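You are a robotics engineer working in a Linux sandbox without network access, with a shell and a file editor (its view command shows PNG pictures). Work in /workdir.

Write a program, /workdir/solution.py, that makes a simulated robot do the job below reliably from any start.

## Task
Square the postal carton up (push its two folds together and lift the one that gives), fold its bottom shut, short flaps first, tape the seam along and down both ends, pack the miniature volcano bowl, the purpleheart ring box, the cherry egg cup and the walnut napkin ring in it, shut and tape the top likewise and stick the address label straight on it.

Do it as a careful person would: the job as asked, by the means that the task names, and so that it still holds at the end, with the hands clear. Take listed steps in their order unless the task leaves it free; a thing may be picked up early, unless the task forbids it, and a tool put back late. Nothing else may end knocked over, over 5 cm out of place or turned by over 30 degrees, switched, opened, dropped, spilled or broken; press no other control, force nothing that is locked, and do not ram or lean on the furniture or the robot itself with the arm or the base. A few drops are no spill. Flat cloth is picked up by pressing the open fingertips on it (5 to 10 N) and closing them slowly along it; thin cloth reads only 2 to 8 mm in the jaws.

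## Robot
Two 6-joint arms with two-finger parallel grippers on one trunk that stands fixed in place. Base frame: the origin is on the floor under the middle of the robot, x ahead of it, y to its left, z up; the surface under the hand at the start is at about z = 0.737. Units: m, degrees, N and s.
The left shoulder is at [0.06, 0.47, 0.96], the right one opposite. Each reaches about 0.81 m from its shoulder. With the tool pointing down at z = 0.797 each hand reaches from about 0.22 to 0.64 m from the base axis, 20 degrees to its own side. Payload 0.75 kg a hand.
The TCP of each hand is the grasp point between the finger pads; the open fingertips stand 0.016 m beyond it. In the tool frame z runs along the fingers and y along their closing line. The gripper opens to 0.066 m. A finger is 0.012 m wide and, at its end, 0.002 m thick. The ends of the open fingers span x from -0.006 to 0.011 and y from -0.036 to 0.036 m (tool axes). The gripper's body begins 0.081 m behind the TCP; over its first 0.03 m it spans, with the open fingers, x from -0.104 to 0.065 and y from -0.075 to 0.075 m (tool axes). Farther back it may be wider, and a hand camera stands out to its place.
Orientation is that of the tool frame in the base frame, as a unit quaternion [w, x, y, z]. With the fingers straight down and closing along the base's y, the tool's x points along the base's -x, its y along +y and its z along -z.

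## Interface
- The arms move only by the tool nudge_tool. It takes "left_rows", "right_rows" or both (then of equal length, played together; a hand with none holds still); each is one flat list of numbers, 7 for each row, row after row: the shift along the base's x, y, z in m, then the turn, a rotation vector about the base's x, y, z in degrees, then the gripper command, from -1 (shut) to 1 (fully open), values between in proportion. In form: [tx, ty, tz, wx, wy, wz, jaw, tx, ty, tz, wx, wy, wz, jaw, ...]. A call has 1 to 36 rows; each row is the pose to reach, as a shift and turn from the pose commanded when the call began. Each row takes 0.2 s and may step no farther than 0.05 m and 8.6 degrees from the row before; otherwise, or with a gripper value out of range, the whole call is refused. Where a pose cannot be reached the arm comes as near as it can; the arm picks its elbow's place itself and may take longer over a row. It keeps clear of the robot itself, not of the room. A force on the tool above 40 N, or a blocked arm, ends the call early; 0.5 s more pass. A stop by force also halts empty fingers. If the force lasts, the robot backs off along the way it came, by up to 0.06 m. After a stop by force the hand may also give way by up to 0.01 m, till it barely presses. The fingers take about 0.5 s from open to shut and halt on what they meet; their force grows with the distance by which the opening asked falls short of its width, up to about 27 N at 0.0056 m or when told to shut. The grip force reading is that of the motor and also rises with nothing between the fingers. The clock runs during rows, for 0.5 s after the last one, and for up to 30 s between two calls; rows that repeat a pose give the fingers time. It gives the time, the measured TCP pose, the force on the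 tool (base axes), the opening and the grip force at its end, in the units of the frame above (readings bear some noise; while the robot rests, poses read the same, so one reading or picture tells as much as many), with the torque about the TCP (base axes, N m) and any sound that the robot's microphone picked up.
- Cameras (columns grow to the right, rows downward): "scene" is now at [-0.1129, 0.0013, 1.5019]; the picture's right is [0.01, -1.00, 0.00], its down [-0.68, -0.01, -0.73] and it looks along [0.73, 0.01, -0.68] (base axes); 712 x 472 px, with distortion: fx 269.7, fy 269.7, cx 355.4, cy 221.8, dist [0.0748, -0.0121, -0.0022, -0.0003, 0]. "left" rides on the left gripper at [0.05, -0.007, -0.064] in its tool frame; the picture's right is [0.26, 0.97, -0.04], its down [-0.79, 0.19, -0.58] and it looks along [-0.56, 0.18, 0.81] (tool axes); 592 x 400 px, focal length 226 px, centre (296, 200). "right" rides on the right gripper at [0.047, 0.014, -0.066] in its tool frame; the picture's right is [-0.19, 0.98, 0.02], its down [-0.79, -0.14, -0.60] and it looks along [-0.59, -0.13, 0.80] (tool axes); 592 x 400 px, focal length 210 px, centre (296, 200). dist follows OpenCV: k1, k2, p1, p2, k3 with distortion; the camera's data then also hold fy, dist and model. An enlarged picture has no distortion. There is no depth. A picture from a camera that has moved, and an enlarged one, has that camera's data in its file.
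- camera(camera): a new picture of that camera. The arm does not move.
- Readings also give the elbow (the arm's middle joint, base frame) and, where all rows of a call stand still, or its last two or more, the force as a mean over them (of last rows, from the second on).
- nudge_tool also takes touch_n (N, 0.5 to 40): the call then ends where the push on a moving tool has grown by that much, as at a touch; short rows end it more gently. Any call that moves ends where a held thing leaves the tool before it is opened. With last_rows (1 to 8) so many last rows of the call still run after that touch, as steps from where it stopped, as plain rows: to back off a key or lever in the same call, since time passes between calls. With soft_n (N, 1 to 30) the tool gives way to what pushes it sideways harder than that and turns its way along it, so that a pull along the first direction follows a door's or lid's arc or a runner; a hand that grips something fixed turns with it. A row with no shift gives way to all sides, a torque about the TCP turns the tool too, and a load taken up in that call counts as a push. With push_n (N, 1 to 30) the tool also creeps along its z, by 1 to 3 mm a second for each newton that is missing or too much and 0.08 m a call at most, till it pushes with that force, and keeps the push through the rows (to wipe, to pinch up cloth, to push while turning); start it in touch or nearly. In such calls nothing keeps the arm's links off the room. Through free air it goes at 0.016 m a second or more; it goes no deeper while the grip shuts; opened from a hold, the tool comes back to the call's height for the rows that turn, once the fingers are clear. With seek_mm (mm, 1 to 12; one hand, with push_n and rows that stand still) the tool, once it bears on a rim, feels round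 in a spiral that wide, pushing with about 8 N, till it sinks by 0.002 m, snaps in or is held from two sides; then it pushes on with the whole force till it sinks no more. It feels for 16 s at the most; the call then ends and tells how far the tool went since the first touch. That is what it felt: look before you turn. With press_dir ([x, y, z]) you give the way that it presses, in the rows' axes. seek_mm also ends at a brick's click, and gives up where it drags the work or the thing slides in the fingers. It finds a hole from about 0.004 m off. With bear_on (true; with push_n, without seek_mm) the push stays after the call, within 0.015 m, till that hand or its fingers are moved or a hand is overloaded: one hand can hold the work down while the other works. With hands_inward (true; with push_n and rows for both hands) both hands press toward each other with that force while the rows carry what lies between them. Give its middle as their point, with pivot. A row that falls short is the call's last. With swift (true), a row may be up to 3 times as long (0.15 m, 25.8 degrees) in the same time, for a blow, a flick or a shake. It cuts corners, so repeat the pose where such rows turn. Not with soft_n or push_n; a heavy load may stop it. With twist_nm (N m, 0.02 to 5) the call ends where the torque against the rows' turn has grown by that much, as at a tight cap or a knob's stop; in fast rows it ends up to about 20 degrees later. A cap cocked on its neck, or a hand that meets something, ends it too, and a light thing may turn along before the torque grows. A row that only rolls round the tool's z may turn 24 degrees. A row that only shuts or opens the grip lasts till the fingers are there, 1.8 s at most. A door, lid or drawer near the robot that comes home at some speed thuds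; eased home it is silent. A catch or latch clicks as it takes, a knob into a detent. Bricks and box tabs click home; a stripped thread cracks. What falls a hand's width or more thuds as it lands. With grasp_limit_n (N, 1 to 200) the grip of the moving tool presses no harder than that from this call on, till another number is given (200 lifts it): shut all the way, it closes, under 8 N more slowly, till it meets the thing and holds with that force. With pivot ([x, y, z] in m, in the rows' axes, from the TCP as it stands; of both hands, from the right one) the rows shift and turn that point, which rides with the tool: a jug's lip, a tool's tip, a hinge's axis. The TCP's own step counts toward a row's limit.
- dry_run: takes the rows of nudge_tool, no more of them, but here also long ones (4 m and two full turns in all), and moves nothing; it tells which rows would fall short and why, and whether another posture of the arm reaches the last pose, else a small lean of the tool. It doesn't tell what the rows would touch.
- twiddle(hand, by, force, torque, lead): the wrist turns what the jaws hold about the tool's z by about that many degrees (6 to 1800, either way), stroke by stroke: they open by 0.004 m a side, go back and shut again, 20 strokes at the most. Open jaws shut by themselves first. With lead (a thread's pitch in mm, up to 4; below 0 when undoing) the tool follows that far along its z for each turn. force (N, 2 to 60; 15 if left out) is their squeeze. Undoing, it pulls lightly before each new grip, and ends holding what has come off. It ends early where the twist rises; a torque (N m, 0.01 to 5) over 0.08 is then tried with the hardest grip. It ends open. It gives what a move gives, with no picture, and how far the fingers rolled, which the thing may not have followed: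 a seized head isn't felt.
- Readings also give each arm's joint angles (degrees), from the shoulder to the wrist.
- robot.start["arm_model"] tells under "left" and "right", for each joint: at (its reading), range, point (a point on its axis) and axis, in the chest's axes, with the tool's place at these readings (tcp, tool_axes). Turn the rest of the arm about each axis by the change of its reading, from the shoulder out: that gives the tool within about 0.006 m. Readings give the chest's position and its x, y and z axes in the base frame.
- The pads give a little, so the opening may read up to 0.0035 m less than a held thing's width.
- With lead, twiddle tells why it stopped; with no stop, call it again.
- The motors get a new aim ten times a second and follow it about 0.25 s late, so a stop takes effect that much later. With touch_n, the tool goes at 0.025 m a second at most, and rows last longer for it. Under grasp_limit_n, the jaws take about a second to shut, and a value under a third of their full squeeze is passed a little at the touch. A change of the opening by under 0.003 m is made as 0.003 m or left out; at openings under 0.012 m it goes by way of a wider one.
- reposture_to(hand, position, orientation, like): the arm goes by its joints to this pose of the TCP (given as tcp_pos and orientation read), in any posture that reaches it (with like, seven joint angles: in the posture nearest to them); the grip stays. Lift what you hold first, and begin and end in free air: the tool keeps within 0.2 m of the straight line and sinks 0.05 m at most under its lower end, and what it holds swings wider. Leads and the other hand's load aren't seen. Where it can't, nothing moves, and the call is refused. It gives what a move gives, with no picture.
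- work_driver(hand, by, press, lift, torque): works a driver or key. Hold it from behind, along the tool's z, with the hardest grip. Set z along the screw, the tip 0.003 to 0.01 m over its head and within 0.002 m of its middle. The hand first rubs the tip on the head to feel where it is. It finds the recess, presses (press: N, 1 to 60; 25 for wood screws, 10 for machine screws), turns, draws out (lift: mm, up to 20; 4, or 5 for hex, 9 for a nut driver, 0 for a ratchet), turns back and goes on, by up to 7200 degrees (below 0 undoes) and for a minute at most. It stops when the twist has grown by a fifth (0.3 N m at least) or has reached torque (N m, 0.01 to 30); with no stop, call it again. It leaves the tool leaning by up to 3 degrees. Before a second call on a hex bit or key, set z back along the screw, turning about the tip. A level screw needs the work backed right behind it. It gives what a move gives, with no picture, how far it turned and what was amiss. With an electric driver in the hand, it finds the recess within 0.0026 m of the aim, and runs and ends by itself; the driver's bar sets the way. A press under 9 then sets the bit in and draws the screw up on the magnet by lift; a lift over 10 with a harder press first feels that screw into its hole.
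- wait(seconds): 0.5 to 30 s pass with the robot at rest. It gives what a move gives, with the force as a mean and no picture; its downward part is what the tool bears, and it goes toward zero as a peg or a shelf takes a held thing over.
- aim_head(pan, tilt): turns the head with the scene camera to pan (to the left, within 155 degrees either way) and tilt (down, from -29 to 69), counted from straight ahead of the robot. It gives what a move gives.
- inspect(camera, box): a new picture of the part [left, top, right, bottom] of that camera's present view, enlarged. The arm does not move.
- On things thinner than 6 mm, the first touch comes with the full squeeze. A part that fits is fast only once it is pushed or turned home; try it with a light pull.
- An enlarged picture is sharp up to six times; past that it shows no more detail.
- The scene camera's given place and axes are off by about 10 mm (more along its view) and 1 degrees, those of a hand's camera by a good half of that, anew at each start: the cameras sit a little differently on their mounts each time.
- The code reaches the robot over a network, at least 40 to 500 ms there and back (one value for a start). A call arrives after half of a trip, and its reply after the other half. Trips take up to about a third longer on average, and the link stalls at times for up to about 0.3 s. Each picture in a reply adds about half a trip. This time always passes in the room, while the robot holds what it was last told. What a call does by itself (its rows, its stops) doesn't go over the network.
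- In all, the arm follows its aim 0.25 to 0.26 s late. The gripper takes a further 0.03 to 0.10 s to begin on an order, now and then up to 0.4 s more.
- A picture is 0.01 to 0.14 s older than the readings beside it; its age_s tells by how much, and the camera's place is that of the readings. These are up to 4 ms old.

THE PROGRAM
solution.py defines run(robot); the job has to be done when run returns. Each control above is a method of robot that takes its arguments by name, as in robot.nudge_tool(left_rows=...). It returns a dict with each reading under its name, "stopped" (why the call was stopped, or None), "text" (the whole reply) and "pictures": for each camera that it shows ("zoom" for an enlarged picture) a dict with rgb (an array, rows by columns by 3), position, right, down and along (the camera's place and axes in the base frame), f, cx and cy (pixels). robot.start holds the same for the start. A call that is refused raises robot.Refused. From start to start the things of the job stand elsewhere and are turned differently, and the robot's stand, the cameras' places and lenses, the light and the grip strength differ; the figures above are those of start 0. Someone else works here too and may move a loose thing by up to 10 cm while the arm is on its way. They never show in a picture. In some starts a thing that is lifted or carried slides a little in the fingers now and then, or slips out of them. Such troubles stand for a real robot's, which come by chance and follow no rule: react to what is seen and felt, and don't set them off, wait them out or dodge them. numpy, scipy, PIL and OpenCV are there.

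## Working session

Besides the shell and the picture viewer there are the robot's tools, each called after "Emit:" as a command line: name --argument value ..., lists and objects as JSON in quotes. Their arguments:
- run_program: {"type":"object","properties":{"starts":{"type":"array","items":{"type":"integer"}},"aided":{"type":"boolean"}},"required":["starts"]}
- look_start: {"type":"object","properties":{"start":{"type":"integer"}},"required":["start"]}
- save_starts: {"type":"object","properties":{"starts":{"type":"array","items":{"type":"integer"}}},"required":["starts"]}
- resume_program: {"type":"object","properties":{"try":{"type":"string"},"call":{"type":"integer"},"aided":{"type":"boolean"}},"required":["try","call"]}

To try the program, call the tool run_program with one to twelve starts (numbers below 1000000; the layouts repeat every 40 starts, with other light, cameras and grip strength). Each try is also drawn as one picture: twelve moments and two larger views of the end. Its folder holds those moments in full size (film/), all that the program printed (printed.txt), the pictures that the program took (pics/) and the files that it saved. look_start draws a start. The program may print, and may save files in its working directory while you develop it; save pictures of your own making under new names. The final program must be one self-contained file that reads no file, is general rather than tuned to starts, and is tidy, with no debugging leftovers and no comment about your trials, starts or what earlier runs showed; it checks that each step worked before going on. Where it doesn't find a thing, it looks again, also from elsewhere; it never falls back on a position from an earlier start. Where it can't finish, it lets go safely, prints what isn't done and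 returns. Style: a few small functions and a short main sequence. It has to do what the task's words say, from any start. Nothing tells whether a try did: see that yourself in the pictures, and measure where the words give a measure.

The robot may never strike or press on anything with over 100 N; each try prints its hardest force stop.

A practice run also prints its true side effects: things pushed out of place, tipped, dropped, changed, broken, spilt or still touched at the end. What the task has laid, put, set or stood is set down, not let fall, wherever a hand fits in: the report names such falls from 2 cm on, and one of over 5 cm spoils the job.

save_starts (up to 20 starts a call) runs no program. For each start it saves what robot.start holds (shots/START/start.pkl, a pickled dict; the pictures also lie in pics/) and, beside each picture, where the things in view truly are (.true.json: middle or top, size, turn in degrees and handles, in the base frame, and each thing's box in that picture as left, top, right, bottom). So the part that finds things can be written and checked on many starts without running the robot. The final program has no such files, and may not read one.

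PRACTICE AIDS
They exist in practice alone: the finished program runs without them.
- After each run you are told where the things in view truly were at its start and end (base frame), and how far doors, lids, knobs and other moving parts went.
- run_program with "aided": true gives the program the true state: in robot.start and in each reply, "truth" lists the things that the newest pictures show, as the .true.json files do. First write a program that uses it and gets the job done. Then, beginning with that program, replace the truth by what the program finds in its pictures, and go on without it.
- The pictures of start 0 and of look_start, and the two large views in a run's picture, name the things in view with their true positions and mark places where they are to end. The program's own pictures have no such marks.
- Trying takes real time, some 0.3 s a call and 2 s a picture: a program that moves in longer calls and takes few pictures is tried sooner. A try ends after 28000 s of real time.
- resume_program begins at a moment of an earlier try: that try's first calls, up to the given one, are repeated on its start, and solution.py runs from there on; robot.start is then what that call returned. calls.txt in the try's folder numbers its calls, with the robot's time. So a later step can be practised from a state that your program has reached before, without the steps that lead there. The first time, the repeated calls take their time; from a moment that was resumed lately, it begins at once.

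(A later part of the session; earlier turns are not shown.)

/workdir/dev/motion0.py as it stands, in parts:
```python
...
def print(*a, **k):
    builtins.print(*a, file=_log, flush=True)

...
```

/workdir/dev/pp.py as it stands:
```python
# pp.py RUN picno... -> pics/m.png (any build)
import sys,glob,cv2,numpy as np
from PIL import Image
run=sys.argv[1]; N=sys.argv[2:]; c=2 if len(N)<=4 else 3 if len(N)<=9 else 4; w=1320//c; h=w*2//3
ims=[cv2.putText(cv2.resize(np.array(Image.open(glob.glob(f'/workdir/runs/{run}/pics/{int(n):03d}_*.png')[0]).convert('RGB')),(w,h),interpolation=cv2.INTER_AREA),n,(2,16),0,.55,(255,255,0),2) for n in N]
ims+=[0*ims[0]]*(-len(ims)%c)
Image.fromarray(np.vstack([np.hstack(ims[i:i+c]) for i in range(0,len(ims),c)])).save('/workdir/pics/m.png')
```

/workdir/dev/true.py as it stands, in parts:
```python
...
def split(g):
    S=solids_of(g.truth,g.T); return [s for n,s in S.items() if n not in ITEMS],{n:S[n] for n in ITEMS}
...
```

```bash
cd /workdir; cat src/f_carton.py
```

```text
BENCH, SEAM, SHEAR = np.array([0.40, -0.125, 0]), -18, 0.014


def bench_place(g):
    """Where the carton stands for folding, taping and packing, as a block."""
    places = [Solid(BENCH + [x, y, g.table], heading(SEAM), (LONG / 2 + BOARD, SHORT / 2 + BOARD), 0.0, g.table + WALL + FLAP)
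              for x in (0, -0.01, -0.02) for y in np.arange(-0.04, 0.05, 0.01)]
    fixed = g.solids("carton", *ITEMS)
    return max(places, key=lambda place: 2 * min(0.035, *(gap(place, solid) for solid in fixed)) - norm((place.centre - BENCH)[:2]))


def footprint(flat):
    return Solid(flat.centre, flat.seam, ((LONG + SHORT) / 2, WALL / 2 + FLAP), 0.0, flat.centre[2] + 0.007)


def slide_way(flat, to, count=6):
    """The flat carton on its way to another place; it shifts early and turns late."""
    return [flat._replace(centre=flat.centre + t * (2 - t) * (to.centre - flat.centre), yaw=flat.yaw + t * t * (to.yaw - flat.yaw))
            for t in np.linspace(0, 1, count)]


def on_top(flat, left, aside, force=0.0, up=0.0):
    """Fingertips on top of the flat carton, toward its two folds."""
    top = flat.centre + (0.007 + up) * Z
    return (tip_at(top + flat.axes @ (aside / 2 - 0.14, aside, 0), tool_axes(left, -Z), -0.4, -force * Z),
            tip_at(top + 0.06 * flat.seam, tool_axes(-Z, heading(-150)), -0.4, -force * Z))


def slide(g, flat, to):
    """Press on the flat carton with both hands and slide it to another place."""
    way, height = slide_way(flat, to._replace(centre=to.centre + 0.012 * unit(to.centre - flat.centre)), 9), SHORT * slope(X, g.carton.angle)[2]
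    hold = max(((slope(heading(yaw), -pitch), aside) for aside in (0, 0.04) for pitch in (75, 60, 45) for yaw in (-100, -85, -45, -30, -15)),
               key=lambda hold: ease(g.left, [on_top(t, *hold)[0] for t in way], g.solids("carton")) - 5 * hold[1])
    log('  slide', fmt(hold[0] * 100), hold[1])  # dbg
    g.approach("carton", *on_top(flat, *hold, up=height + 0.075))
    g.move(on_top(flat, *hold, up=height + 0.015), free=True)
    g.move(*(on_top(t, *hold, 5, -0.003) for t in way), step=0.008)
    g.move(on_top(to, *hold), on_top(to, *hold, up=height + 0.075))


def on_folds(carton, angle, force=0.0, out=0.0, up=(0, 0), tilt=11):
    """The corner of one left finger in the left fold, the flanks of the right fingers on the right fold.

    That finger stands on the table, so its tilt sets its corner to the crease's height. Near the robot's body its hand narrows."""
    u, v, left = carton.seam, carton.left, left_fold(carton)
    right = left + LONG * u + SHORT * slope(u, angle)
    t = np.interp(angle, (15, 70), (0, 1))
    tilt += (44 - tilt) * t * t + np.interp(angle, (80, 95), (0, 7))
    R = turn(Z, 55 * max(0, 1 - 1.7 * t)) @ turn(v, -tilt) @ turn(u, -32 * (1 - t * t)) @ tool_axes(-Z, -u)
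    opening = 0.066 - t * np.clip(2 * (0.325 - left[0]), 0, 0.044)
    return (finger_at(left - (0.008 + out) * u + (0.002 + 0.003 * t + up[0]) * Z, R, v, force * (0.5 - 0.4 * t) * u, opening),
            tip_at(right + (0.008 + 0.012 * t + out) * u + (up[1] - 0.004 - 0.003 * t) * Z, turn(v, -26 * t) @ tool_axes(-Z, u), 0.3,
                   -force * slope(u, 0.4 * angle)))


def astride(carton, angle, force=0.0, down=0.0, out=0.0):
    """The right fingers astride the raised fold: one pushes the right wall, the other bears down on the upper one."""
    u, (along, _, rise) = carton.seam, slope(X, max(angle, 65))
    tip = left_fold(carton) + (LONG + out + (BOARD - 0.014 * along) / rise) * u + SHORT * slope(u, angle) - 0.014 * Z
    return finger_at(tip, tool_axes(slope(-u, -74), -carton.left), u, -force * u - down * Z)


def strength(point):
    """How hard the right arm can push sideways at a point before it counts as blocked."""
    return min(27, 0.052 * STIFFNESS[0] / norm(point[:2] - (0.06, -0.47)) ** 2)


def push_folds(g, carton, tilt):
    """Push the folds together and lift the right one, which gives. The left finger stays as a stop."""
    def go(*steps):
        g.move(*(on_folds(carton, max(angle, carton.angle), force, out, up, tilt) for angle, force, out in steps), step=0.008, swing=5)
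    g.approach("carton", *on_folds(carton, carton.angle, 0, 0.008, (0.08, 0.08), tilt))
    g.hoped = [lying(left_fold(carton), carton.yaw, angle) for angle in (20, 45, 70, 88)]
    g.move(*(on_folds(carton, carton.angle, 0, 0.008, (z, z), tilt) for z in (0.02, 0.008)), free=True)
    up, flat = (0.008 - feel_down(g.left), 0), carton.angle < 6
    if g.left.p[2] > on_folds(carton, carton.angle, tilt=tilt)[0].p[2] + 0.012:
        raise Failed("something is in the way of the left hand")
    if flat:
        feel_down(g.right)
        up = up[0], g.right.p[2] + 0.003 - on_folds(carton, carton.angle)[1].p[2]
    go((0, 0, 0.008), (0, 8, 0))
    span = norm(g.left.tip - g.right.tip)
    for force in (13, 18, 21, 23, 25, 27) if flat else (14,):
        go((8, force, 0))
        if norm(g.left.tip - g.right.tip) < span - 0.025:
            raise Failed("the fingers slipped off the folds")
        if norm(g.right.sent.p - g.right.told.p) > 0.053 or norm(g.right.force) > 23:
            break
    note(g, f'up {fmt(np.array(up) * 1000)} force {force} span {span:.3f}')  # dbg
    go((12, force - 2, 0), (17, 18, 0), (24, 13, 0), (40, 7, 0))
    note(g, f'span {norm(g.left.tip - g.right.tip):.3f}')  # dbg
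    if norm(g.left.tip - g.right.tip) > span + 0.012:
        go((20, 6, 0), (0, 4, 0), (0, 0, 0.005))
        raise Failed("the carton did not open")
    go((55, 5, 0), (70, 4, 0), (80, 4, 0))
    g.call("wait", seconds=5)
    g.right.move(*(on_folds(carton, max(angle, carton.angle), 0, out)[1] for angle, out in ((62, 0), (45, 0.002), (28, 0.01))), step=0.012)
    bend_over(g, carton, up)


def bend_over(g, carton, up):
    """Lean the walls so far over that they spring back to square. Past square the stop has to go, and the table holds the carton."""
    def right(angle, *push):
        return astride(carton, max(angle, carton.angle), *push)
    g.right.move(above(g.right.goal, 0.07), above(right(24, 0, 0, 0.01), 0.08), free=True)
    note(g, 'rest')  # dbg
    g.right.move(right(24, 0, 0, 0.01), right(24, 11), right(40, 10), right(55, 7), right(68, 5), right(80, 4), step=0.008)
    note(g, 'fork')  # dbg
    g.move(*((on_folds(carton, step[0], 8, 0, up)[0], right(*step)) for step in ((90, 4, 6), (97, 2, 14))), step=0.008)
    note(g, 'square')  # dbg
    g.left.move(above(shifted(g.left.goal, -0.025 * carton.seam), 0.06), above(shifted(g.left.goal, -0.15 * carton.seam), 0.16))
    g.right.move(right(110, 0, 15), right(124, 0, 11), right(137, 0, 7), step=0.006)
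    g.call("wait", seconds=10)
    note(g, 'over')  # dbg
    g.right.move(right(124, 0, 5), right(110, 0, 3), right(100), step=0.006)
    g.right.move(above(shifted(g.right.goal, 0.02 * carton.seam), 0.012), above(shifted(g.right.goal, 0.04 * carton.seam)), step=0.015)


def leaning_room(flat, solid):
    """How far a block is from the left wall when that leans out past square."""
    reach = min(0.133, 1.4 * (solid.top - flat.centre[2] + 0.012))
    return gap(solid, footprint(flat._replace(centre=flat.centre - reach * flat.seam)))


def spare_room(flat, to, bench, item):
    """How far an item is out of the way of sliding the carton to a place, squaring it there and standing it on the bench."""
    return min(gap(item, bench) - 0.03, (item.centre - bench.centre) @ heading(SEAM + 90) - 0.125, leaning_room(to, item),
               *(clearance(on_folds(to, angle, out=0.015)[0], [item]) - 0.008 for angle in (2, 45, 97)),
               *(gap(item, footprint(on)) - 0.005 for on in slide_way(flat, to)[1:]))


def squaring_place(g, flat, bench, bother):
    """The place for squaring that the hands reach well and that asks for the least moving about."""
    fixed, items = g.solids("carton", *ITEMS), [g.things[name].solid for name in ITEMS]

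    def mark(to):
        hands = [on_folds(to, 2, out=0.008), on_folds(to, 45), on_folds(to, 70), *((on_folds(to, 97)[0], astride(to, a)) for a in (30, 137))]
        room = min(ease(arm, poses, fixed) for arm, poses in zip(g.arms, zip(*hands)))
        if room < 0:
            return room - 9
        gaps = [min(gap(footprint(t), solid) for solid in [PLATFORM, *fixed]) for t in slide_way(flat, to)]
        return (min(room, 0.6) + 50 * min(0, min(gaps) - min(gaps[0], 0.015), *(leaning_room(to, solid) for solid in fixed))
                + strength(hands[0][1].p) / 20 - 0.15 * sum(spare_room(flat, to, bench, item) < 0 for item in items)
                - bother * (to is not flat) - norm(to.centre - flat.centre) - abs(to.yaw - flat.yaw) / 200)
    return max([flat] + [flat._replace(centre=np.array([x, y, flat.centre[2]]), yaw=yaw) for x in np.arange(0.36, 0.45, 0.02)
                         for y in np.arange(-0.26, -0.05, 0.02) for yaw in (flat.yaw, -90, -75, -60)], key=mark)


def make_room(g, room):
    """Shift the items that lack room, as far toward the robot as may be; if need be, by way of a spot that both hands reach."""
    for name in sorted(ITEMS, key=lambda name: -g.things[name].place[1]):
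        if room(g.things[name].solid) < 0 and room(g.see(name).solid) < 0:
            lack = room(g.things[name].solid)
            aside = lambda item: 40 * min(room(item), 0.014) - item.centre @ (2, 1, 0), lambda item: room(item) > lack + 0.01
            try:
                shift_item(g, name, *aside)
            except OutOfReach:
                shift_item(g, name, lambda item: -3 * norm(item.centre[:2] - (0.32, 0.04)))
                shift_item(g, name, *aside)


def square_up(g):
    bench = bench_place(g)
    for bother in (0.15, 0.3, 0.5) if g.carton.angle < 55 else ():
        flat = lying(left_fold(g.carton), g.carton.yaw)
        to = squaring_place(g, flat, bench, bother + g.carton.angle / 100)
        log('  place', fmt(flat.centre[:2] * 1000), round(flat.yaw), '->', fmt(to.centre[:2] * 1000), round(to.yaw), 'bench', fmt(bench.centre * 1000))  # dbg
        make_room(g, partial(spare_room, flat, to, bench))
        if to is flat:
            break
        slide(g, flat, to)
        see_carton(g, *(lying(left_fold(on), on.yaw, g.carton.angle) for on in slide_way(flat, to)[3:]))
    push_folds(g, g.carton, (11, 7, 15)[g.attempt % 3])


def stand(g):
    """Take the open carton by a long bottom flap and stand it on its top flaps; while it hangs, it shears away from the robot."""
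    carton, (u, v, w) = g.carton, g.carton.axes.T
    to = Carton(bench_place(g).centre + (FLAP + WALL / 2) * Z, SEAM, 180 - carton.angle, UPRIGHT)
    hinge = carton.centre + (SHORT * slope(u, carton.angle) + BOARD * w) / 2 - (WALL / 2 + BOARD) * v

    def way(bend, yaw):
        grip = tip_at(hinge - 0.038 * v, turn(w, yaw) @ tool_axes(v, u), SHUT)
        bent, edge = moved(grip, turn(u, -bend), hinge, hinge), hinge - FLAP * v
        around = moved(grip, turn(u, -bend), edge, edge + min(bend, 25) * 0.0006 * w)._replace(jaw=OPEN)
        last = moved(grip, to.axes @ turn(Z, 180) @ carton.axes.T, carton.centre, to.centre - SHEAR * to.seam)
        return [shifted(around, -0.06 * around.R[:, 2]), around, bent, last]
    near, around, bent, last = way(*max(product(range(0, 41, 5), (-20, 0, 20, 40)),
                                        key=lambda c: min(ease(g.right, way(*c)), 0.8) - c[0] / 200 - c[1] / 1000))
    log('  stand ease', round(ease(g.right, [near, around, bent, last]), 2))  # dbg
    g.approach("carton", right=above(near, 0.05))
    g.hoped = [to]
    g.right.move(near, free=True)
    g.right.move(around, step=0.015)
    g.right.move(bent, step=0.015, hold=1)
    note(g, 'pinch')  # dbg
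    check_grip(g.right, "flap", 0.0008)
    hanging = moved(last, turn(Z, (carton.yaw - SEAM) % 360 - 180), last.p, [*(bent.p + last.p)[:2] / 2, last.p[2] + 0.08])
    rolling = above(between(bent, hanging, 5)[1], 0.075)
    g.right.move(above(bent, 0.04), rolling, hanging, above(last, 0.07), above(last, 0.015), step=0.02, free=True)
    note(g, 'hang')  # dbg
    g.right.move(last, last._replace(jaw=0), step=0.008, hold=2)
    g.right.move(above(g.right.goal))


def on_flap(hinge, inward, angle, radius, force):
    """A point on the outside of a flap that is folded in by an angle, and the push that folds it on."""
    along, push = slope(inward, 90 - angle), slope(inward, -angle)
    return hinge + radius * along - BOARD * push, force * push


def on_short_flaps(box, angle, radius, force=0.0, gap=0.066):
    """One finger of each hand on a short flap, the other outside the end wall; so far aside that the cameras pass the long flaps."""
    for s, aside, fold in ((1, -0.012, box.flaps[3]), (-1, 0.028, box.flaps[1])):
        point, push = on_flap(box.rim - s * LONG / 2 * box.seam + aside * box.left, s * box.seam, angle, radius, force * (angle > fold - 10))
        yield finger_at(point, tool_axes(slope(-s * box.left, -64), s * box.left), s * box.seam, push, gap)


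def fold_short_flaps(g):
    """Fold both short flaps in so far that they spring back to level. Where one is in already, its hand goes first and holds the box."""
    def go(arms, *steps, **options):
        g.move(*({arm: pose for arm, pose in zip(g.arms, on_short_flaps(g.carton, *step)) if arm in arms} for step in steps), **options)
    left, far, right, near = g.carton.flaps
    g.hoped = [g.carton._replace(flaps=(left, 92, right, 92))]
    g.swing(*on_short_flaps(g.carton, -15, 0.1))
    go(g.arms, (-25, 0.06), free=True)
    for arms in [g.arms] if abs(near - far) < 25 else zip(g.arms if near > far else g.arms[::-1]):
        go(arms, (0, 0.055, 1), (20, 0.052, 4), (45, 0.05, 5), (70, 0.046, 5), (95, 0.042, 5), (125, 0.042, 5),
           (138, 0.044, 5, 0.052), (146, 0.045, 3, 0.036), (156, 0.046, 0, 0.024), step=0.007, hold=3)
    g.call("wait", seconds=7)
    note(g, 'short')  # dbg
    go(g.arms, (125, 0.044, 0), (90, 0.044), (15, 0.075), step=0.015)
    g.move(*([shifted(arm.goal, SIDE[arm.side] * out * g.carton.left + 0.035 * Z) for arm in g.arms] for out in (0.04, 0.16)))


def on_long_flaps(box, angle, radius, force=0.0):
    """Both open fingers of each hand on a long flap."""
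    for inward in (-box.left, box.left):
        point, push = on_flap(box.rim - SHORT / 2 * inward + BOARD * Z - 0.025 * box.seam, inward, angle, radius, force)
        yield tip_at(point, tool_axes(slope(inward, -32), -Z), OPEN, push)


def hold_long_flap(arm, box):
    """Press the long flap on an arm's side down with one finger, and with it the short ones; the other finger braces the wall."""
    def hold(out, force=0.0):
        tip = box.lid + (SHORT / 2 + BOARD + out) * left - 0.025 * box.seam - 0.042 * Z
        return finger_at(tip, tool_axes(slope(-left, -50), -box.seam), left, -force * (Z + 0.3 * left))
    left = SIDE[arm.side] * box.left
    arm.swing(above(hold(0.015), 0.1))
    arm.move(above(hold(0.015), 0.045), free=True)
    arm.move(hold(0.012, 5), hold(0, 13), step=0.01)


def fold_long_flaps(g):
    """Fold both long flaps in, which also turns the box to suit the hands. Where one is in already, its hand holds the box by it."""
    def hands(box, *step):
        return {arm: pose for arm, pose in zip(g.arms, on_long_flaps(box, *step)) if arm not in holding}

    def go(box, *steps, **options):
        g.move(*(hands(box, *step) for step in steps), **options)
    holding = [g.arms[np.argmax(g.carton.flaps[::2])]] if max(g.carton.flaps[::2]) > 35 else []
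    shut = g.carton._replace(yaw=SEAM, angle=90, flaps=(53, 90, 53, 90))
    g.hoped = [shut]
    for arm in holding:
        hold_long_flap(arm, g.carton)
    g.swing(*map(hands(g.carton, -45, 0.13).get, g.arms))
    go(g.carton, (-50, 0.065), free=True)
    go(g.carton, (-25, 0.06), (-5, 0.06), step=0.007)
    go(shut, (0, 0.06, 3), (20, 0.062, 6), (45, 0.065, 6), (70, 0.06, 6), (90, 0.052, 7), step=0.007)
    g.call("wait", seconds=6)
    note(g, 'long')  # dbg
    go(shut, (70, 0.056), (20, 0.07), (-45, 0.13), step=0.015)
    for arm in holding:
        arm.move(above(shifted(arm.goal, -0.06 * arm.goal.R[:, 2]), 0.06), step=0.015)


def on_walls(point, seam, roll, force=0.0, out=0.0, pitch=7):
    """The open fingers of both hands on the long walls; they grip only when nearly square to them."""
    for left in (np.cross(Z, seam), np.cross(seam, Z)):
        yield tip_at(point + (SHORT / 2 + BOARD + out) * left, tool_axes(slope(-left, -pitch), slope(-seam, 18 - roll)), 0.6, -force * left)


def carry_box(g, way, pitch=7, lift=0.018):
    """Squeeze the box between the hands and take it along a way of points, each with its seam and roll."""
    def on(at, force=0.0, out=0.0, up=0.0, steep=0):
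        return on_walls(at[0] + up * Z, *at[1:], force, out, max(pitch, steep))
    first, last = partial(on, way[0]), partial(on, way[-1])
    g.approach("carton", *first(0, 0.06, 0.1, 20))
    g.move(first(0, 0.015), free=True)
    g.move(first(0), first(8), step=0.008)
    g.move(*(on(at, 8, 0, lift) for at in way), last(8), last(0), step=0.012, swing=5)
    note(g, 'tipped')  # dbg
    g.move(last(0, 0.015, 0.005, 10), last(0, 0.025, 0.035, 15), last(0, 0.06, 0.1, 20), last(0, 0.06, 0.16, 20))


def move_box(g, spot):
    """Take the upright box to a spot. Once it has a bottom, it is slid.

    Where the left hand cannot come square to its wall, both come askew, and their squeeze turns the box."""
    box, solids = g.carton, g.solids("carton")
    to, pitch = box._replace(centre=np.array([*spot[:2], box.centre[2]]), yaw=SEAM), 25 if box.base else 7

    def mark(way):
        if ease(g.left, [above(next(on_walls(*way[0], 0, 0.06, max(pitch, 20))), 0.1)]) < -8:
            return -99
        return min(0.3, *(ease(arm, [pose], solids) for at in way for out in (0, 0.03)
                          for arm, pose in zip(g.arms, on_walls(*at, 0, out, pitch)))) - 30 * norm(way[0][1] - box.seam)
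    way = max(([(on.centre + 0.025 * Z - back * on.seam, on.seam, 90) for on in (box._replace(yaw=box.yaw + skew), to)]
               for skew in (0, 8, 16) for back in (0, 0.03, 0.06)), key=mark)
    log('  !! centre box', fmt((box.centre - spot)[:2] * 1000), round(box.yaw), round(1000 * (way[0][0] - box.centre) @ box.seam), round(bearing(way[0][1])))  # dbg
    carry_box(g, way, pitch, 0 if box.base else 0.018)
    see_carton(g, to, box)


def centre_box(g):
    """Take the upright box back to the bench if it has got away from there."""
    box, bench = g.carton, bench_place(g).centre
    if box.upright and (norm((box.centre - bench)[:2] / (0.025, 0.04)) > 1 or abs(box.yaw - SEAM) > 14):
        move_box(g, bench)


def tip_over(g):
    """Squeeze the box ahead of its middle and tip it onto the face that is toward the robot, higher up where things stand close."""
    box, bench, solids = g.carton, bench_place(g).centre, g.solids("carton")
    half, ahead, back, stance = (0.109, 0.012, 0.025, ON_END) if box.upright else (0.0545, 0.032, 0.02, UPRIGHT)
    to = bench - back * heading(SEAM)

    def tipping(yaw, up):
        foot = np.array([*box.centre[:2], g.table]) + (ahead + 0.75 * up) * box.seam
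        return [(foot + t * (to - foot) + slope(X, 90 * t) @ (0.13 + up, 0, half + ahead + 0.75 * up) * Z,
                 heading(box.yaw + t * (SEAM + yaw - box.yaw)), 90 * t) for t in np.linspace(0, 1, 10)]
    way = max((tipping(yaw, up) for up in (0, 0.006, 0.012) for yaw in (0, 5, 10)),
              key=lambda way: min(0.007, *(round(clearance(next(on_walls(*at)), solids), 3) for at in way)))
    log('  tip', round(1000 * (way[0][0][2] - g.table)), round(bearing(way[-1][1])))  # dbg
    g.hoped = [Carton(to if box.upright else bench, bearing(way[-1][1]), 90, stance, base=True)]
    carry_box(g, way)


def in_long_flaps(box, angle, radius, force=0.0):
    """One finger of each hand on the inside of a long flap."""
    for inward, pitch in ((-box.left, 55), (box.left, 75)):
        point, push = on_flap(box.rim - SHORT / 2 * inward + BOARD * Z, inward, angle, radius, 1)
        yield finger_at(point + BOARD * push, tool_axes(slope(box.seam, -pitch), -box.seam), inward, -force * push)


def spread_flaps(g):
    """Bend the long flaps outward to make room for the hand."""
    def go(*steps, **options):
        g.move(*(in_long_flaps(g.carton, *step) for step in steps), **options)
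    g.hoped = [g.carton._replace(flaps=(-20, 0, -20, 0))]
    g.swing(*in_long_flaps(g.carton, 0, 0.12))
    go((10, 0.09), (20, 0.055), free=True)
    go((0, 0.052, 1), (-20, 0.052, 5), (-48, 0.052, 5), step=0.007)
    g.call("wait", seconds=5)
    note(g, 'spread')  # dbg
    go((-30, 0.055), (0, 0.08), (0, 0.12))
```

View /workdir/runs/127_start453/film.png

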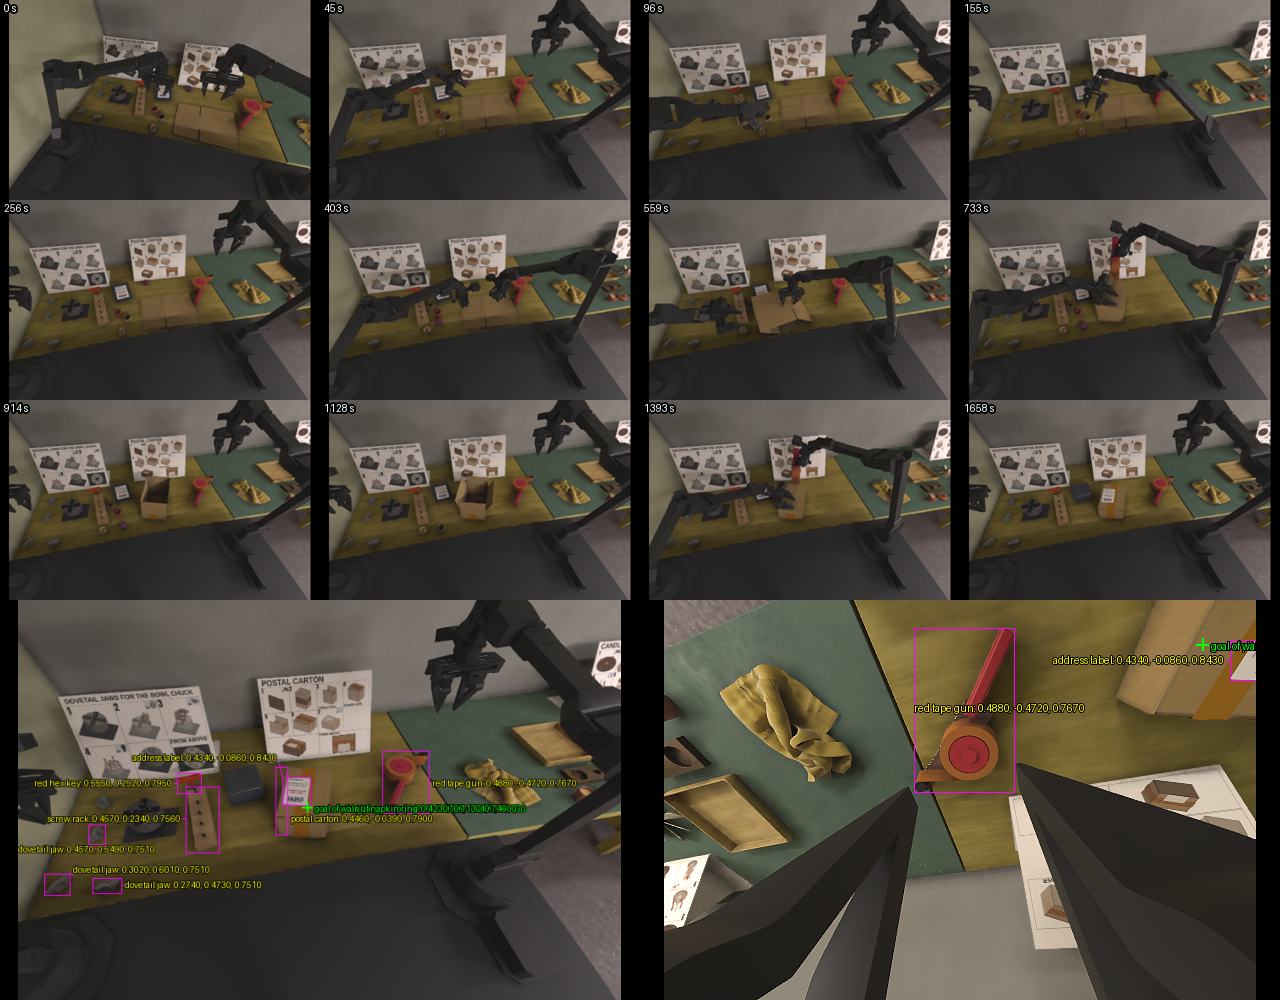

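```bash
cd /workdir; sed -n '1,3p;226,231p' runs/127_start471/calls.txt | cut -c1-200; for r in 127_start453 125_start425 125_start428 127_start471; do echo $r; grep -n wait runs/$r/calls.txt | cut -c1-40 | tr '\n' '|'; echo; done; ls runs/127_start471/pics | grep png | sed 's/_zoom.png//' | tr '\n' ' '; cat runs/127_start471/pics/$(ls runs/127_start471/pics | grep json | tail -1) | cut -c1-600
```

```text
1 1.3 s aim_head
2 1.5 s camera
3 5.0 s nudge_tool
226 444.6 s nudge_tool
227 448.7 s nudge_tool
228 449.7 s reposture_to
229 450.6 s reposture_to
230 452.3 s wait
231 453.6 s nudge_tool
127_start453
251:251 523.7 s wait|258:258 558.9 s wait|280:280 637.2 s wait|289:289 668.9 s wait|404:404 931.8 s wait|551:551 1295.3 s wait|560:560 1328.5 s wait|
125_start425
136:136 264.3 s wait|139:139 269.4 s wait|186:186 357.9 s wait|189:189 365.0 s wait|213:213 410.2 s wait|216:216 417.3 s wait|249:249 486.4 s wait|256:256 521.3 s wait|278:278 596.8 s wait|287:287 628.1 s wait|404:404 887.9 s wait|571:571 1263.8 s wait|580:580 1295.6 s wait|603:603 1356.4 s wait|606:606 1361.5 s wait|
125_start428
188:188 320.6 s wait|191:191 327.2 s wait|216:216 372.9 s wait|223:223 407.0 s wait|245:245 479.4 s wait|254:254 509.3 s wait|381:381 755.3 s wait|538:538 1085.7 s wait|547:547 1116.2 s wait|
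127_start471
221:221 425.0 s wait|230:230 452.3 s wait|233:233 457.9 s wait|257:257 531.7 s wait|266:266 562.6 s wait|397:397 835.5 s wait|431:431 911.0 s wait|434:434 915.8 s wait|533:533 1123.8 s wait|536:536 1130.7 s wait|556:556 1181.7 s wait|559:559 1186.6 s wait|566:566 1198.1 s wait|569:569 1203.0 s wait|576:576 1214.5 s wait|579:579 1219.4 s wait|586:586 1231.1 s wait|589:589 1236.0 s wait|596:596 1247.8 s wait|599:599 1252.6 s wait|604:604 1260.8 s wait|607:607 1265.5 s wait|
000_left.png 000_right.png 000_scene.png 002_scene.png 004 005 006 007 008 011 014 018 021 025 029 032 034 038 044 050 052 055 059 062 065 066 067 068 069 071 074 076 079 081 083 086 088 091 095 097 100 103 106 110 112 113 115 134 135 136 137 138 139 140 141 142 144 145 146 147 148 149 150 151 152 153 154 155 156 157 158 159 160 162 165 167 169 181 182 183 187 198 199 200 204 215 217 223 224 225 227 233 234 235 237 277 280 282 283 293 304 313 314 317 325 329 332 334 336 339 342 344 348 351 353 355 357 362 366 368 370 372 374 379 381 383 386 388 392 394 397 399 401 407 417 418 419 421_right.png 422 424 426 433 434 435 437 444 451 452 453 454 455 458 460 461 473 474 475 476 479 481 482 491 492 493 494 495 498 500 501 513 514 515 516 517 520 522 523 535 536 537 538 541 551 552 553 554 557 559 560 572 573 574 578 581 582 598 600 606 607 608 609 610 611 612 621 622 623 631 632 633 641 642 643 652 653 654 662 {"position": [-0.1239, -0.0147, 1.4875], "right": [-0.1748, -0.9846, 0.0], "down": [-0.7762, 0.1378, -0.6153], "along": [0.6058, -0.1075, -0.7883], "f": 1070.7, "cx": 299.4, "cy": 228.4, "age_s": 0.035}
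```

```bash
cd /workdir; cat src/d_things.py | sed -n '/^class Worker/,$p'
```

```text
class Worker(Rig):
    """The robot with what it has seen."""
    gun_out = pressed = False

    def __init__(self, robot):
        super().__init__(robot)
        self.table, self.things, self.matches, self.carton, self.hoped, self.attempt = 0.74, {}, {}, None, [], 0
        self.call("aim_head", pan=-10, tilt=52)
        self.head = self.view("scene")

    def view(self, camera):
        view = View(self.call("camera", camera=camera)["pictures"][camera], np.zeros(6))
        if camera in SIDE:
            arm = getattr(self, camera)
            R = arm.R @ arm.told.R.T
            view.correct(np.r_[arm.p + R @ (view.eye - arm.told.p) - view.eye, np.radians(rotvec(R))])
        return view

    def look(self, points, border, camera="scene"):
        """An enlarged picture of some points, with a border in metres."""
        view = self.head if camera == "scene" else self.view(camera)
        pixels = view.pixel(np.reshape(points, (-1, 1, 3)) + border * np.vstack([view.axes.T, -view.axes.T]))
        box = np.clip([(pixels.real.min(), pixels.imag.min()), (pixels.real.max(), pixels.imag.max())], 0, view.size - 1)
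        return Shot(self.call("inspect", camera=camera, box=[int(v) for v in box.flat])["pictures"]["zoom"], view.error)

    def look_for(self, name, points, border, camera="scene"):
        shot = self.look(points, border, camera)
        for other in self.things.keys() - {name} if name in ITEMS else ():
            shot.blank(self.things[other].parts)
        return shot

    def look_closely(self, name, guesses):
        shot = self.look_for(name, np.vstack([corners(guess.parts) for guess in guesses]), 0.07 if name in ITEMS else 0.04)
        match, place, guess = best_of((*fit(shot, guess.model, guess.place, guess.spread), guess) for guess in guesses)
        if name == "carton" and guess.spread[-1] > 1:
            for k, doubt in zip(range(4, 8), 2 * (0.018, 0.005)):
                place[k] = max((place[k], *range(-20, 111, 10)), key=lambda fold: shot.match(
                    guess.model(*place[:k], fold, *place[k + 1:]), 3) - doubt * (fold != place[k]))
            match, place = fit(shot, guess.model, place, np.divide(guess.spread, 2), (4, 2, 1))
        return match, guess._replace(place=place)

    def seek(self, name, guesses, best):
        """Search for a thing with the head, for a lost item also on its side, and then with a hand's camera."""
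        (area, turns, _), known = KINDS[name], guesses if best else []
        side, least = "left" if sum(area[1]) > 0 else "right", 0.17 if name == "carton" else 0.28
        rounds = [(camera, guesses, 30 if known and name == "carton" else turns) for camera in ("scene", side)]
        if known and name in ITEMS:
            upright, fallen = ([guesses[0]._replace(shape=partial(shape, name))] for shape in (rigid_shape, toppled))
            rounds = [("scene", upright, turns), ("scene", fallen, 180), (side, upright, turns)]
        for camera, shapes, turns in rounds:
            self.swing(*PARK)
            if camera == side:
                self.swing(**{side: Pose(np.array([0.28, 0.2 * SIDE[side], 1.1]), DOWN)})
            shot = self.look_for(name, list(product(*area, [self.table])), 0.04 if name in ITEMS else 0.13, camera)
            self.swing(*PARK)
            match, thing = self.look_closely(name, [*known, best_of(search(shot, guess, area, turns) for guess in shapes)[1]])
            known = [thing]
            if match > max(least, 0.6 * best):
                break
        if match <= least:
            raise Failed(f"the {name} was not found")
        return match, thing

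    def see(self, name, guesses=None):
        """Look at a thing where it should be, and seek it if it matches much worse than it did at best."""
        guesses, best = guesses or [self.things[name]], self.matches.get(name, 0)
        match, thing = self.look_closely(name, guesses) if best else (0, None)
        if match <= 0.72 * best:
            log('  search', name, f'{match:.2f} {best:.2f}')  # dbg
            best *= 0.8
            match, thing = self.seek(name, guesses, best)
        seen(self, name, thing, match)  # dbg
        self.things[name], self.matches[name] = thing, max(match, best)
        return thing

    def approach(self, name, left=None, right=None):
        """Take the hands near a thing and see that it is still there."""
        before = corners(self.things[name].parts)
        self.swing(left, right)
        shifts = corners(self.see(name).parts) - before
        if norm(shifts.mean(0)) > 0.007 or name not in ITEMS and np.abs(shifts).max() > 0.015:
            raise Failed(f"the {name} was moved")
        self.swing(left, right)

    def solids(self, *without):
        """The things seen on the table, and its crowded back and left end, as blocks."""
        found = [TABLE_BACK]
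        for name, thing in self.things.items():
            if name not in without:
                found += [thing.solid] if name in (*ITEMS, "carton") else [bounds([part], thing.place[2]) for part in thing.parts]
            if name == "screw rack":
                found.append(Solid(thing.pose.p + 0.17 * thing.pose.R[:, 1], thing.pose.R[:, 0], (0.2, 0.12), 0.0, self.table + 0.07))
        return found


def lying(fold, yaw, angle=2):
    """The carton lying on its front wall, with its left fold at a point of the table."""
    return Carton(fold + (LONG * heading(yaw) + SHORT * slope(heading(yaw), angle)) / 2 + BOARD * Z, yaw, angle)


def left_fold(carton):
    return carton.centre - lying(np.zeros(3), carton.yaw, carton.angle).centre


def as_carton(thing):
    (stance, base, _), (yaw, angle, *flaps) = thing.shape.args, thing.place[2:]
    return Carton(corners(thing.parts[::3]).mean(0), yaw, max(angle, 1), stance, flaps, base)


def as_thing(carton, table):
    shut = norm(np.subtract(carton.flaps, LEVEL)) < 1
    return Thing(partial(carton_shape, carton.stance, carton.base, shut), table, (*carton.centre[:2], carton.yaw, carton.angle, *carton.flaps),
                 (0.012, 0.012, 5, min(5, carton.angle / 3), *4 * [6 if carton.upright and not shut else 0.01]))


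def see_carton(g, *cartons):
    """Look which of these states the carton is in, and just how."""
    g.swing(*PARK)
    g.carton = as_carton(g.see("carton", [as_thing(carton, g.table) for carton in cartons]))
    return g.carton


WEDGE = np.array([(3.1 + s * (5.5 + d / 4), y, 16.3 - d) for d in (0, 10, 26) for y in (0.3 + d / 26, 2.3 + 0.31 * d) for s in (1, -1)]) / 1000
SHOWN = np.array([[(0.3, 0.2, 0.9), (0.42, 0.18, 0.89), (0.44, -0.06, 0.9), (0.29, -0.08, 0.89), (0.3, 0.05, 0.97)],
                  [(0.3, -0.36, 0.9), (0.46, -0.3, 0.9), (0.44, -0.08, 0.9), (0.3, 0.05, 0.89), (0.3, -0.15, 0.97)]])
USUAL_ERRORS = np.r_[3 * [0.008], 3 * [0.015], 2 * [0.7, 0.6, 0, 0.7, 2.5, 2, 2.5, 0.004, 0.004, 0.003]]


def showing_poses(g, arm, point, random):
    """Poses of all kinds in which the head sees both open fingertips at a point."""
    for R in Rot.from_quat(random.normal(size=(3000, 4))).as_matrix():
        pose, (across, _, along) = tip_at(point, R, OPEN), np.abs(unit(g.head.eye - point) @ R)
        if across > 0.45 and along < 0.7 and ease(arm, [pose], [TABLE._replace(top=0.86), TABLE_BACK]) > 0.8 and abs(arm.angles(pose)[4]) < 110:
            yield pose


def fingertips(arm, before, shot):
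    """The pixels of the open fingertips that have come into a picture, each with its place on the hand."""
    change = shot.tone - before.tone
    dark = np.median(shot.tone[change[..., 0] < np.percentile(change[..., 0], 3)], 0)
    finger = np.sign(norm(change, axis=-1) - np.maximum(0.25, norm(shot.tone - dark, axis=-1))) * (norm(before.tone - dark, axis=-1) > 0.35)
    wedges, matches = [(WEDGE + arm.gap / 2 * Y) * (1, s, 1) for s in (1, -1)], []
    for wedge in wedges:
        end, whole = (cv2.fillConvexPoly(np.zeros_like(finger), shot.hull(arm.p + part @ arm.R.T), 1) for part in (wedge[:8], wedge))
        shape = (2 * whole - 1) * cv2.dilate(end, np.ones((19, 19)))
        matches.append(cv2.matchTemplate(np.pad(finger, 120), shape, cv2.TM_CCORR) / (np.abs(shape).sum() + 1))
    for wedge, own, other in zip(wedges, matches, matches[::-1]):
        (x, y), tip = cv2.minMaxLoc(own + cv2.dilate(other, np.ones((31, 31))))[3], wedge[:4].mean(0)
        if own[y, x] > 0.72:
            yield shot.pixel(arm.p + arm.R @ tip) + complex(x - 120, y - 120), tip


def calibrate(g):
    """Set the head's camera and both arms right by the sight of the fingertips."""
    sights, random = [], np.random.default_rng(0)
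    for arm, points in zip(g.arms, SHOWN):
        g.swing(*PARK)
        for point, before in [(point, g.look(point, 0.075)) for point in points]:
            for pose in islice(showing_poses(g, arm, point, random), 3):
                arm.swing(pose)
                shot = g.look(point, 0.075)
                sights += [(arm, arm.q, before, *found) for found in fingertips(arm, before, shot)]

    def misses(errors):
        eye, g.left.error, g.right.error = np.split(errors * USUAL_ERRORS, (6, 16))
        d = np.array([(view.correct(eye).pixel(*placed([tip], arm.pose(q))) - pixel) / view.f for arm, q, view, pixel, tip in sights])
        return np.r_[1000 * d.real, 1000 * d.imag, errors]
    errors = least_squares(misses, least_squares(misses, np.zeros(26), loss="soft_l1").x, loss="cauchy", f_scale=2).x
    r = np.abs(misses(errors)[:-26])  # dbg
    eye, g.left.error, g.right.error = np.split(errors * USUAL_ERRORS, (6, 16))
    g.head.correct(eye)
    log('calib', len(sights), f'{np.median(r):.2f} {np.percentile(r, 90):.1f} |', fmt(eye * 1000), *('| ' + fmt(a.error * np.r_[7 * [10], 3 * [1000]]) for a in g.arms))  # dbg


def near_edge(g):
    """The line, as x for y, at which the head sees the dark floor give way to the table."""
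    y, lines = np.linspace(-0.05, 0.3, 80), list(product(np.arange(-0.16, 0.17, 0.02), np.arange(0.19, 0.33, 0.003)))
    points = np.array([np.c_[np.polyval(line, y), y, 0 * y + g.table] for line in lines])
    shot = g.look(points[:, ::79], 0.03)
    far, near = (sample(shot.tone, shot.pixel(points + shift * X)) for shift in (0.004, -0.004))
    return lines[(far - near).sum((1, 2)).argmax()]


def find_one(g, names):
    """Search for the first of some things. Items look alike from afar, so a close look tells which one it has found."""
    def guess(name, place):
        own = (1,) if name in ITEMS else ()
        return [Thing(partial(rigid_shape, name), g.table, (*place[:3], *own), (0.005, 0.005, 5, *np.multiply(own, 0.04)))]
    place = g.see(names[0], guess(names[0], (0, 0, 0))).place
    if names[0] in ITEMS and names[1:]:
        del g.things[names[0]], g.matches[names[0]]
        match, thing, name = best_of((*g.look_closely(name, guess(name, place)), name) for name in names)
        g.things[name], g.matches[name] = thing, match


def find_flat(g):
    """The flat carton. Its slots and the table's edge can pass for its outline, but only the true place is of one colour all over."""
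    flat = see_carton(g, Carton(np.zeros(3), -90), Carton(np.zeros(3), 90))
    shot, face = g.look(flat.centre, 0.39), np.array([list(product(np.linspace(-0.16, 0.16, 30), np.linspace(-0.11, 0.11, 20), [0]))])

    def mark(carton):
        thing, colours = as_thing(carton, g.table), sample(shot.tone, shot.pixel(carton.centre + face @ flat.axes.T))[0, :, 1:]
        return fit(shot, thing.model, thing.place, thing.spread, (3, 1))[0] / np.abs(colours - np.median(colours, 0)).mean()
    shifts = product((0, -SHORT, SHORT, -LONG, LONG), (0, -FLAP, FLAP), [0])
    return max((flat._replace(centre=flat.centre + flat.axes @ shift) for shift in shifts), key=mark)


def survey(g):
    """Find the table's height by a touch on the flat carton, and then every thing."""
    calibrate(g)
    flat = find_flat(g)
    touch = tip_at(flat.centre + 0.03 * Z, tool_axes(slope(heading(40), -80), -X), SHUT)
    g.right.swing(above(touch, 0.04))
    g.right.move(touch, free=True)
    feel_down(g.right, 0.05)
    g.table = g.right.tip[2] - 0.0132
    g.right.move(above(touch, 0.04))
    g.swing(*(pose._replace(jaw=OPEN) for pose in PARK))
    see_carton(g, flat)
    while missing := [name for name in KINDS if name not in g.things]:
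        find_one(g, missing)
    g.gun_home, g.edge = g.things["tape gun"], near_edge(g)
    log('table edge', fmt(V(np.polyval(g.edge, 0.1) * 1000, g.edge[0] * 57)))  # dbg
```

```bash
cd /workdir/dev; python3 pp.py 127_start471 283 417 424 458 479 498 520 557 578 598 606 662; cp ../pics/m.png ../pics/m471.png
cat > inbox.py <<'E'
# inbox.py RUN:approx_call ... -> tile of the zoom pictures before the top is folded
import sys,glob,json,cv2,numpy as np
from PIL import Image
rows=[]
for a in sys.argv[1:]:
    run,lo,hi=a.split(':')
    fs=[f for f in sorted(glob.glob(f'/workdir/runs/{run}/pics/*_zoom.png')) if int(lo)<=int(f.split('/')[-1][:3])<=int(hi)]
    print(run,[f.split('/')[-1][:3] for f in fs])
E
python3 inbox.py 127_start453:540:660 125_start425:560:680 125_start428:520:650
```

```text
127_start453 ['545', '546', '547', '548', '552', '554', '555', '567', '568', '569', '573', '575', '576', '587', '588', '589', '592', '594', '595', '607', '615', '624', '625', '628', '635', '639', '642', '644', '648', '650', '652', '656', '659']
125_start425 ['563', '564', '565', '567', '570', '572', '573', '585', '586', '587', '590', '593', '594', '605', '606', '607', '610', '612', '613', '627', '635', '644', '645', '648', '655', '658', '672', '673', '674', '675', '676', '678']
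125_start428 ['521', '531', '532', '533', '534', '537', '539', '540', '552', '553', '554', '557', '567', '568', '569', '573', '575', '576', '587', '596', '604', '605', '607', '614', '618', '621', '623', '625', '627', '630', '632', '634', '638', '641', '643', '645', '647']
```

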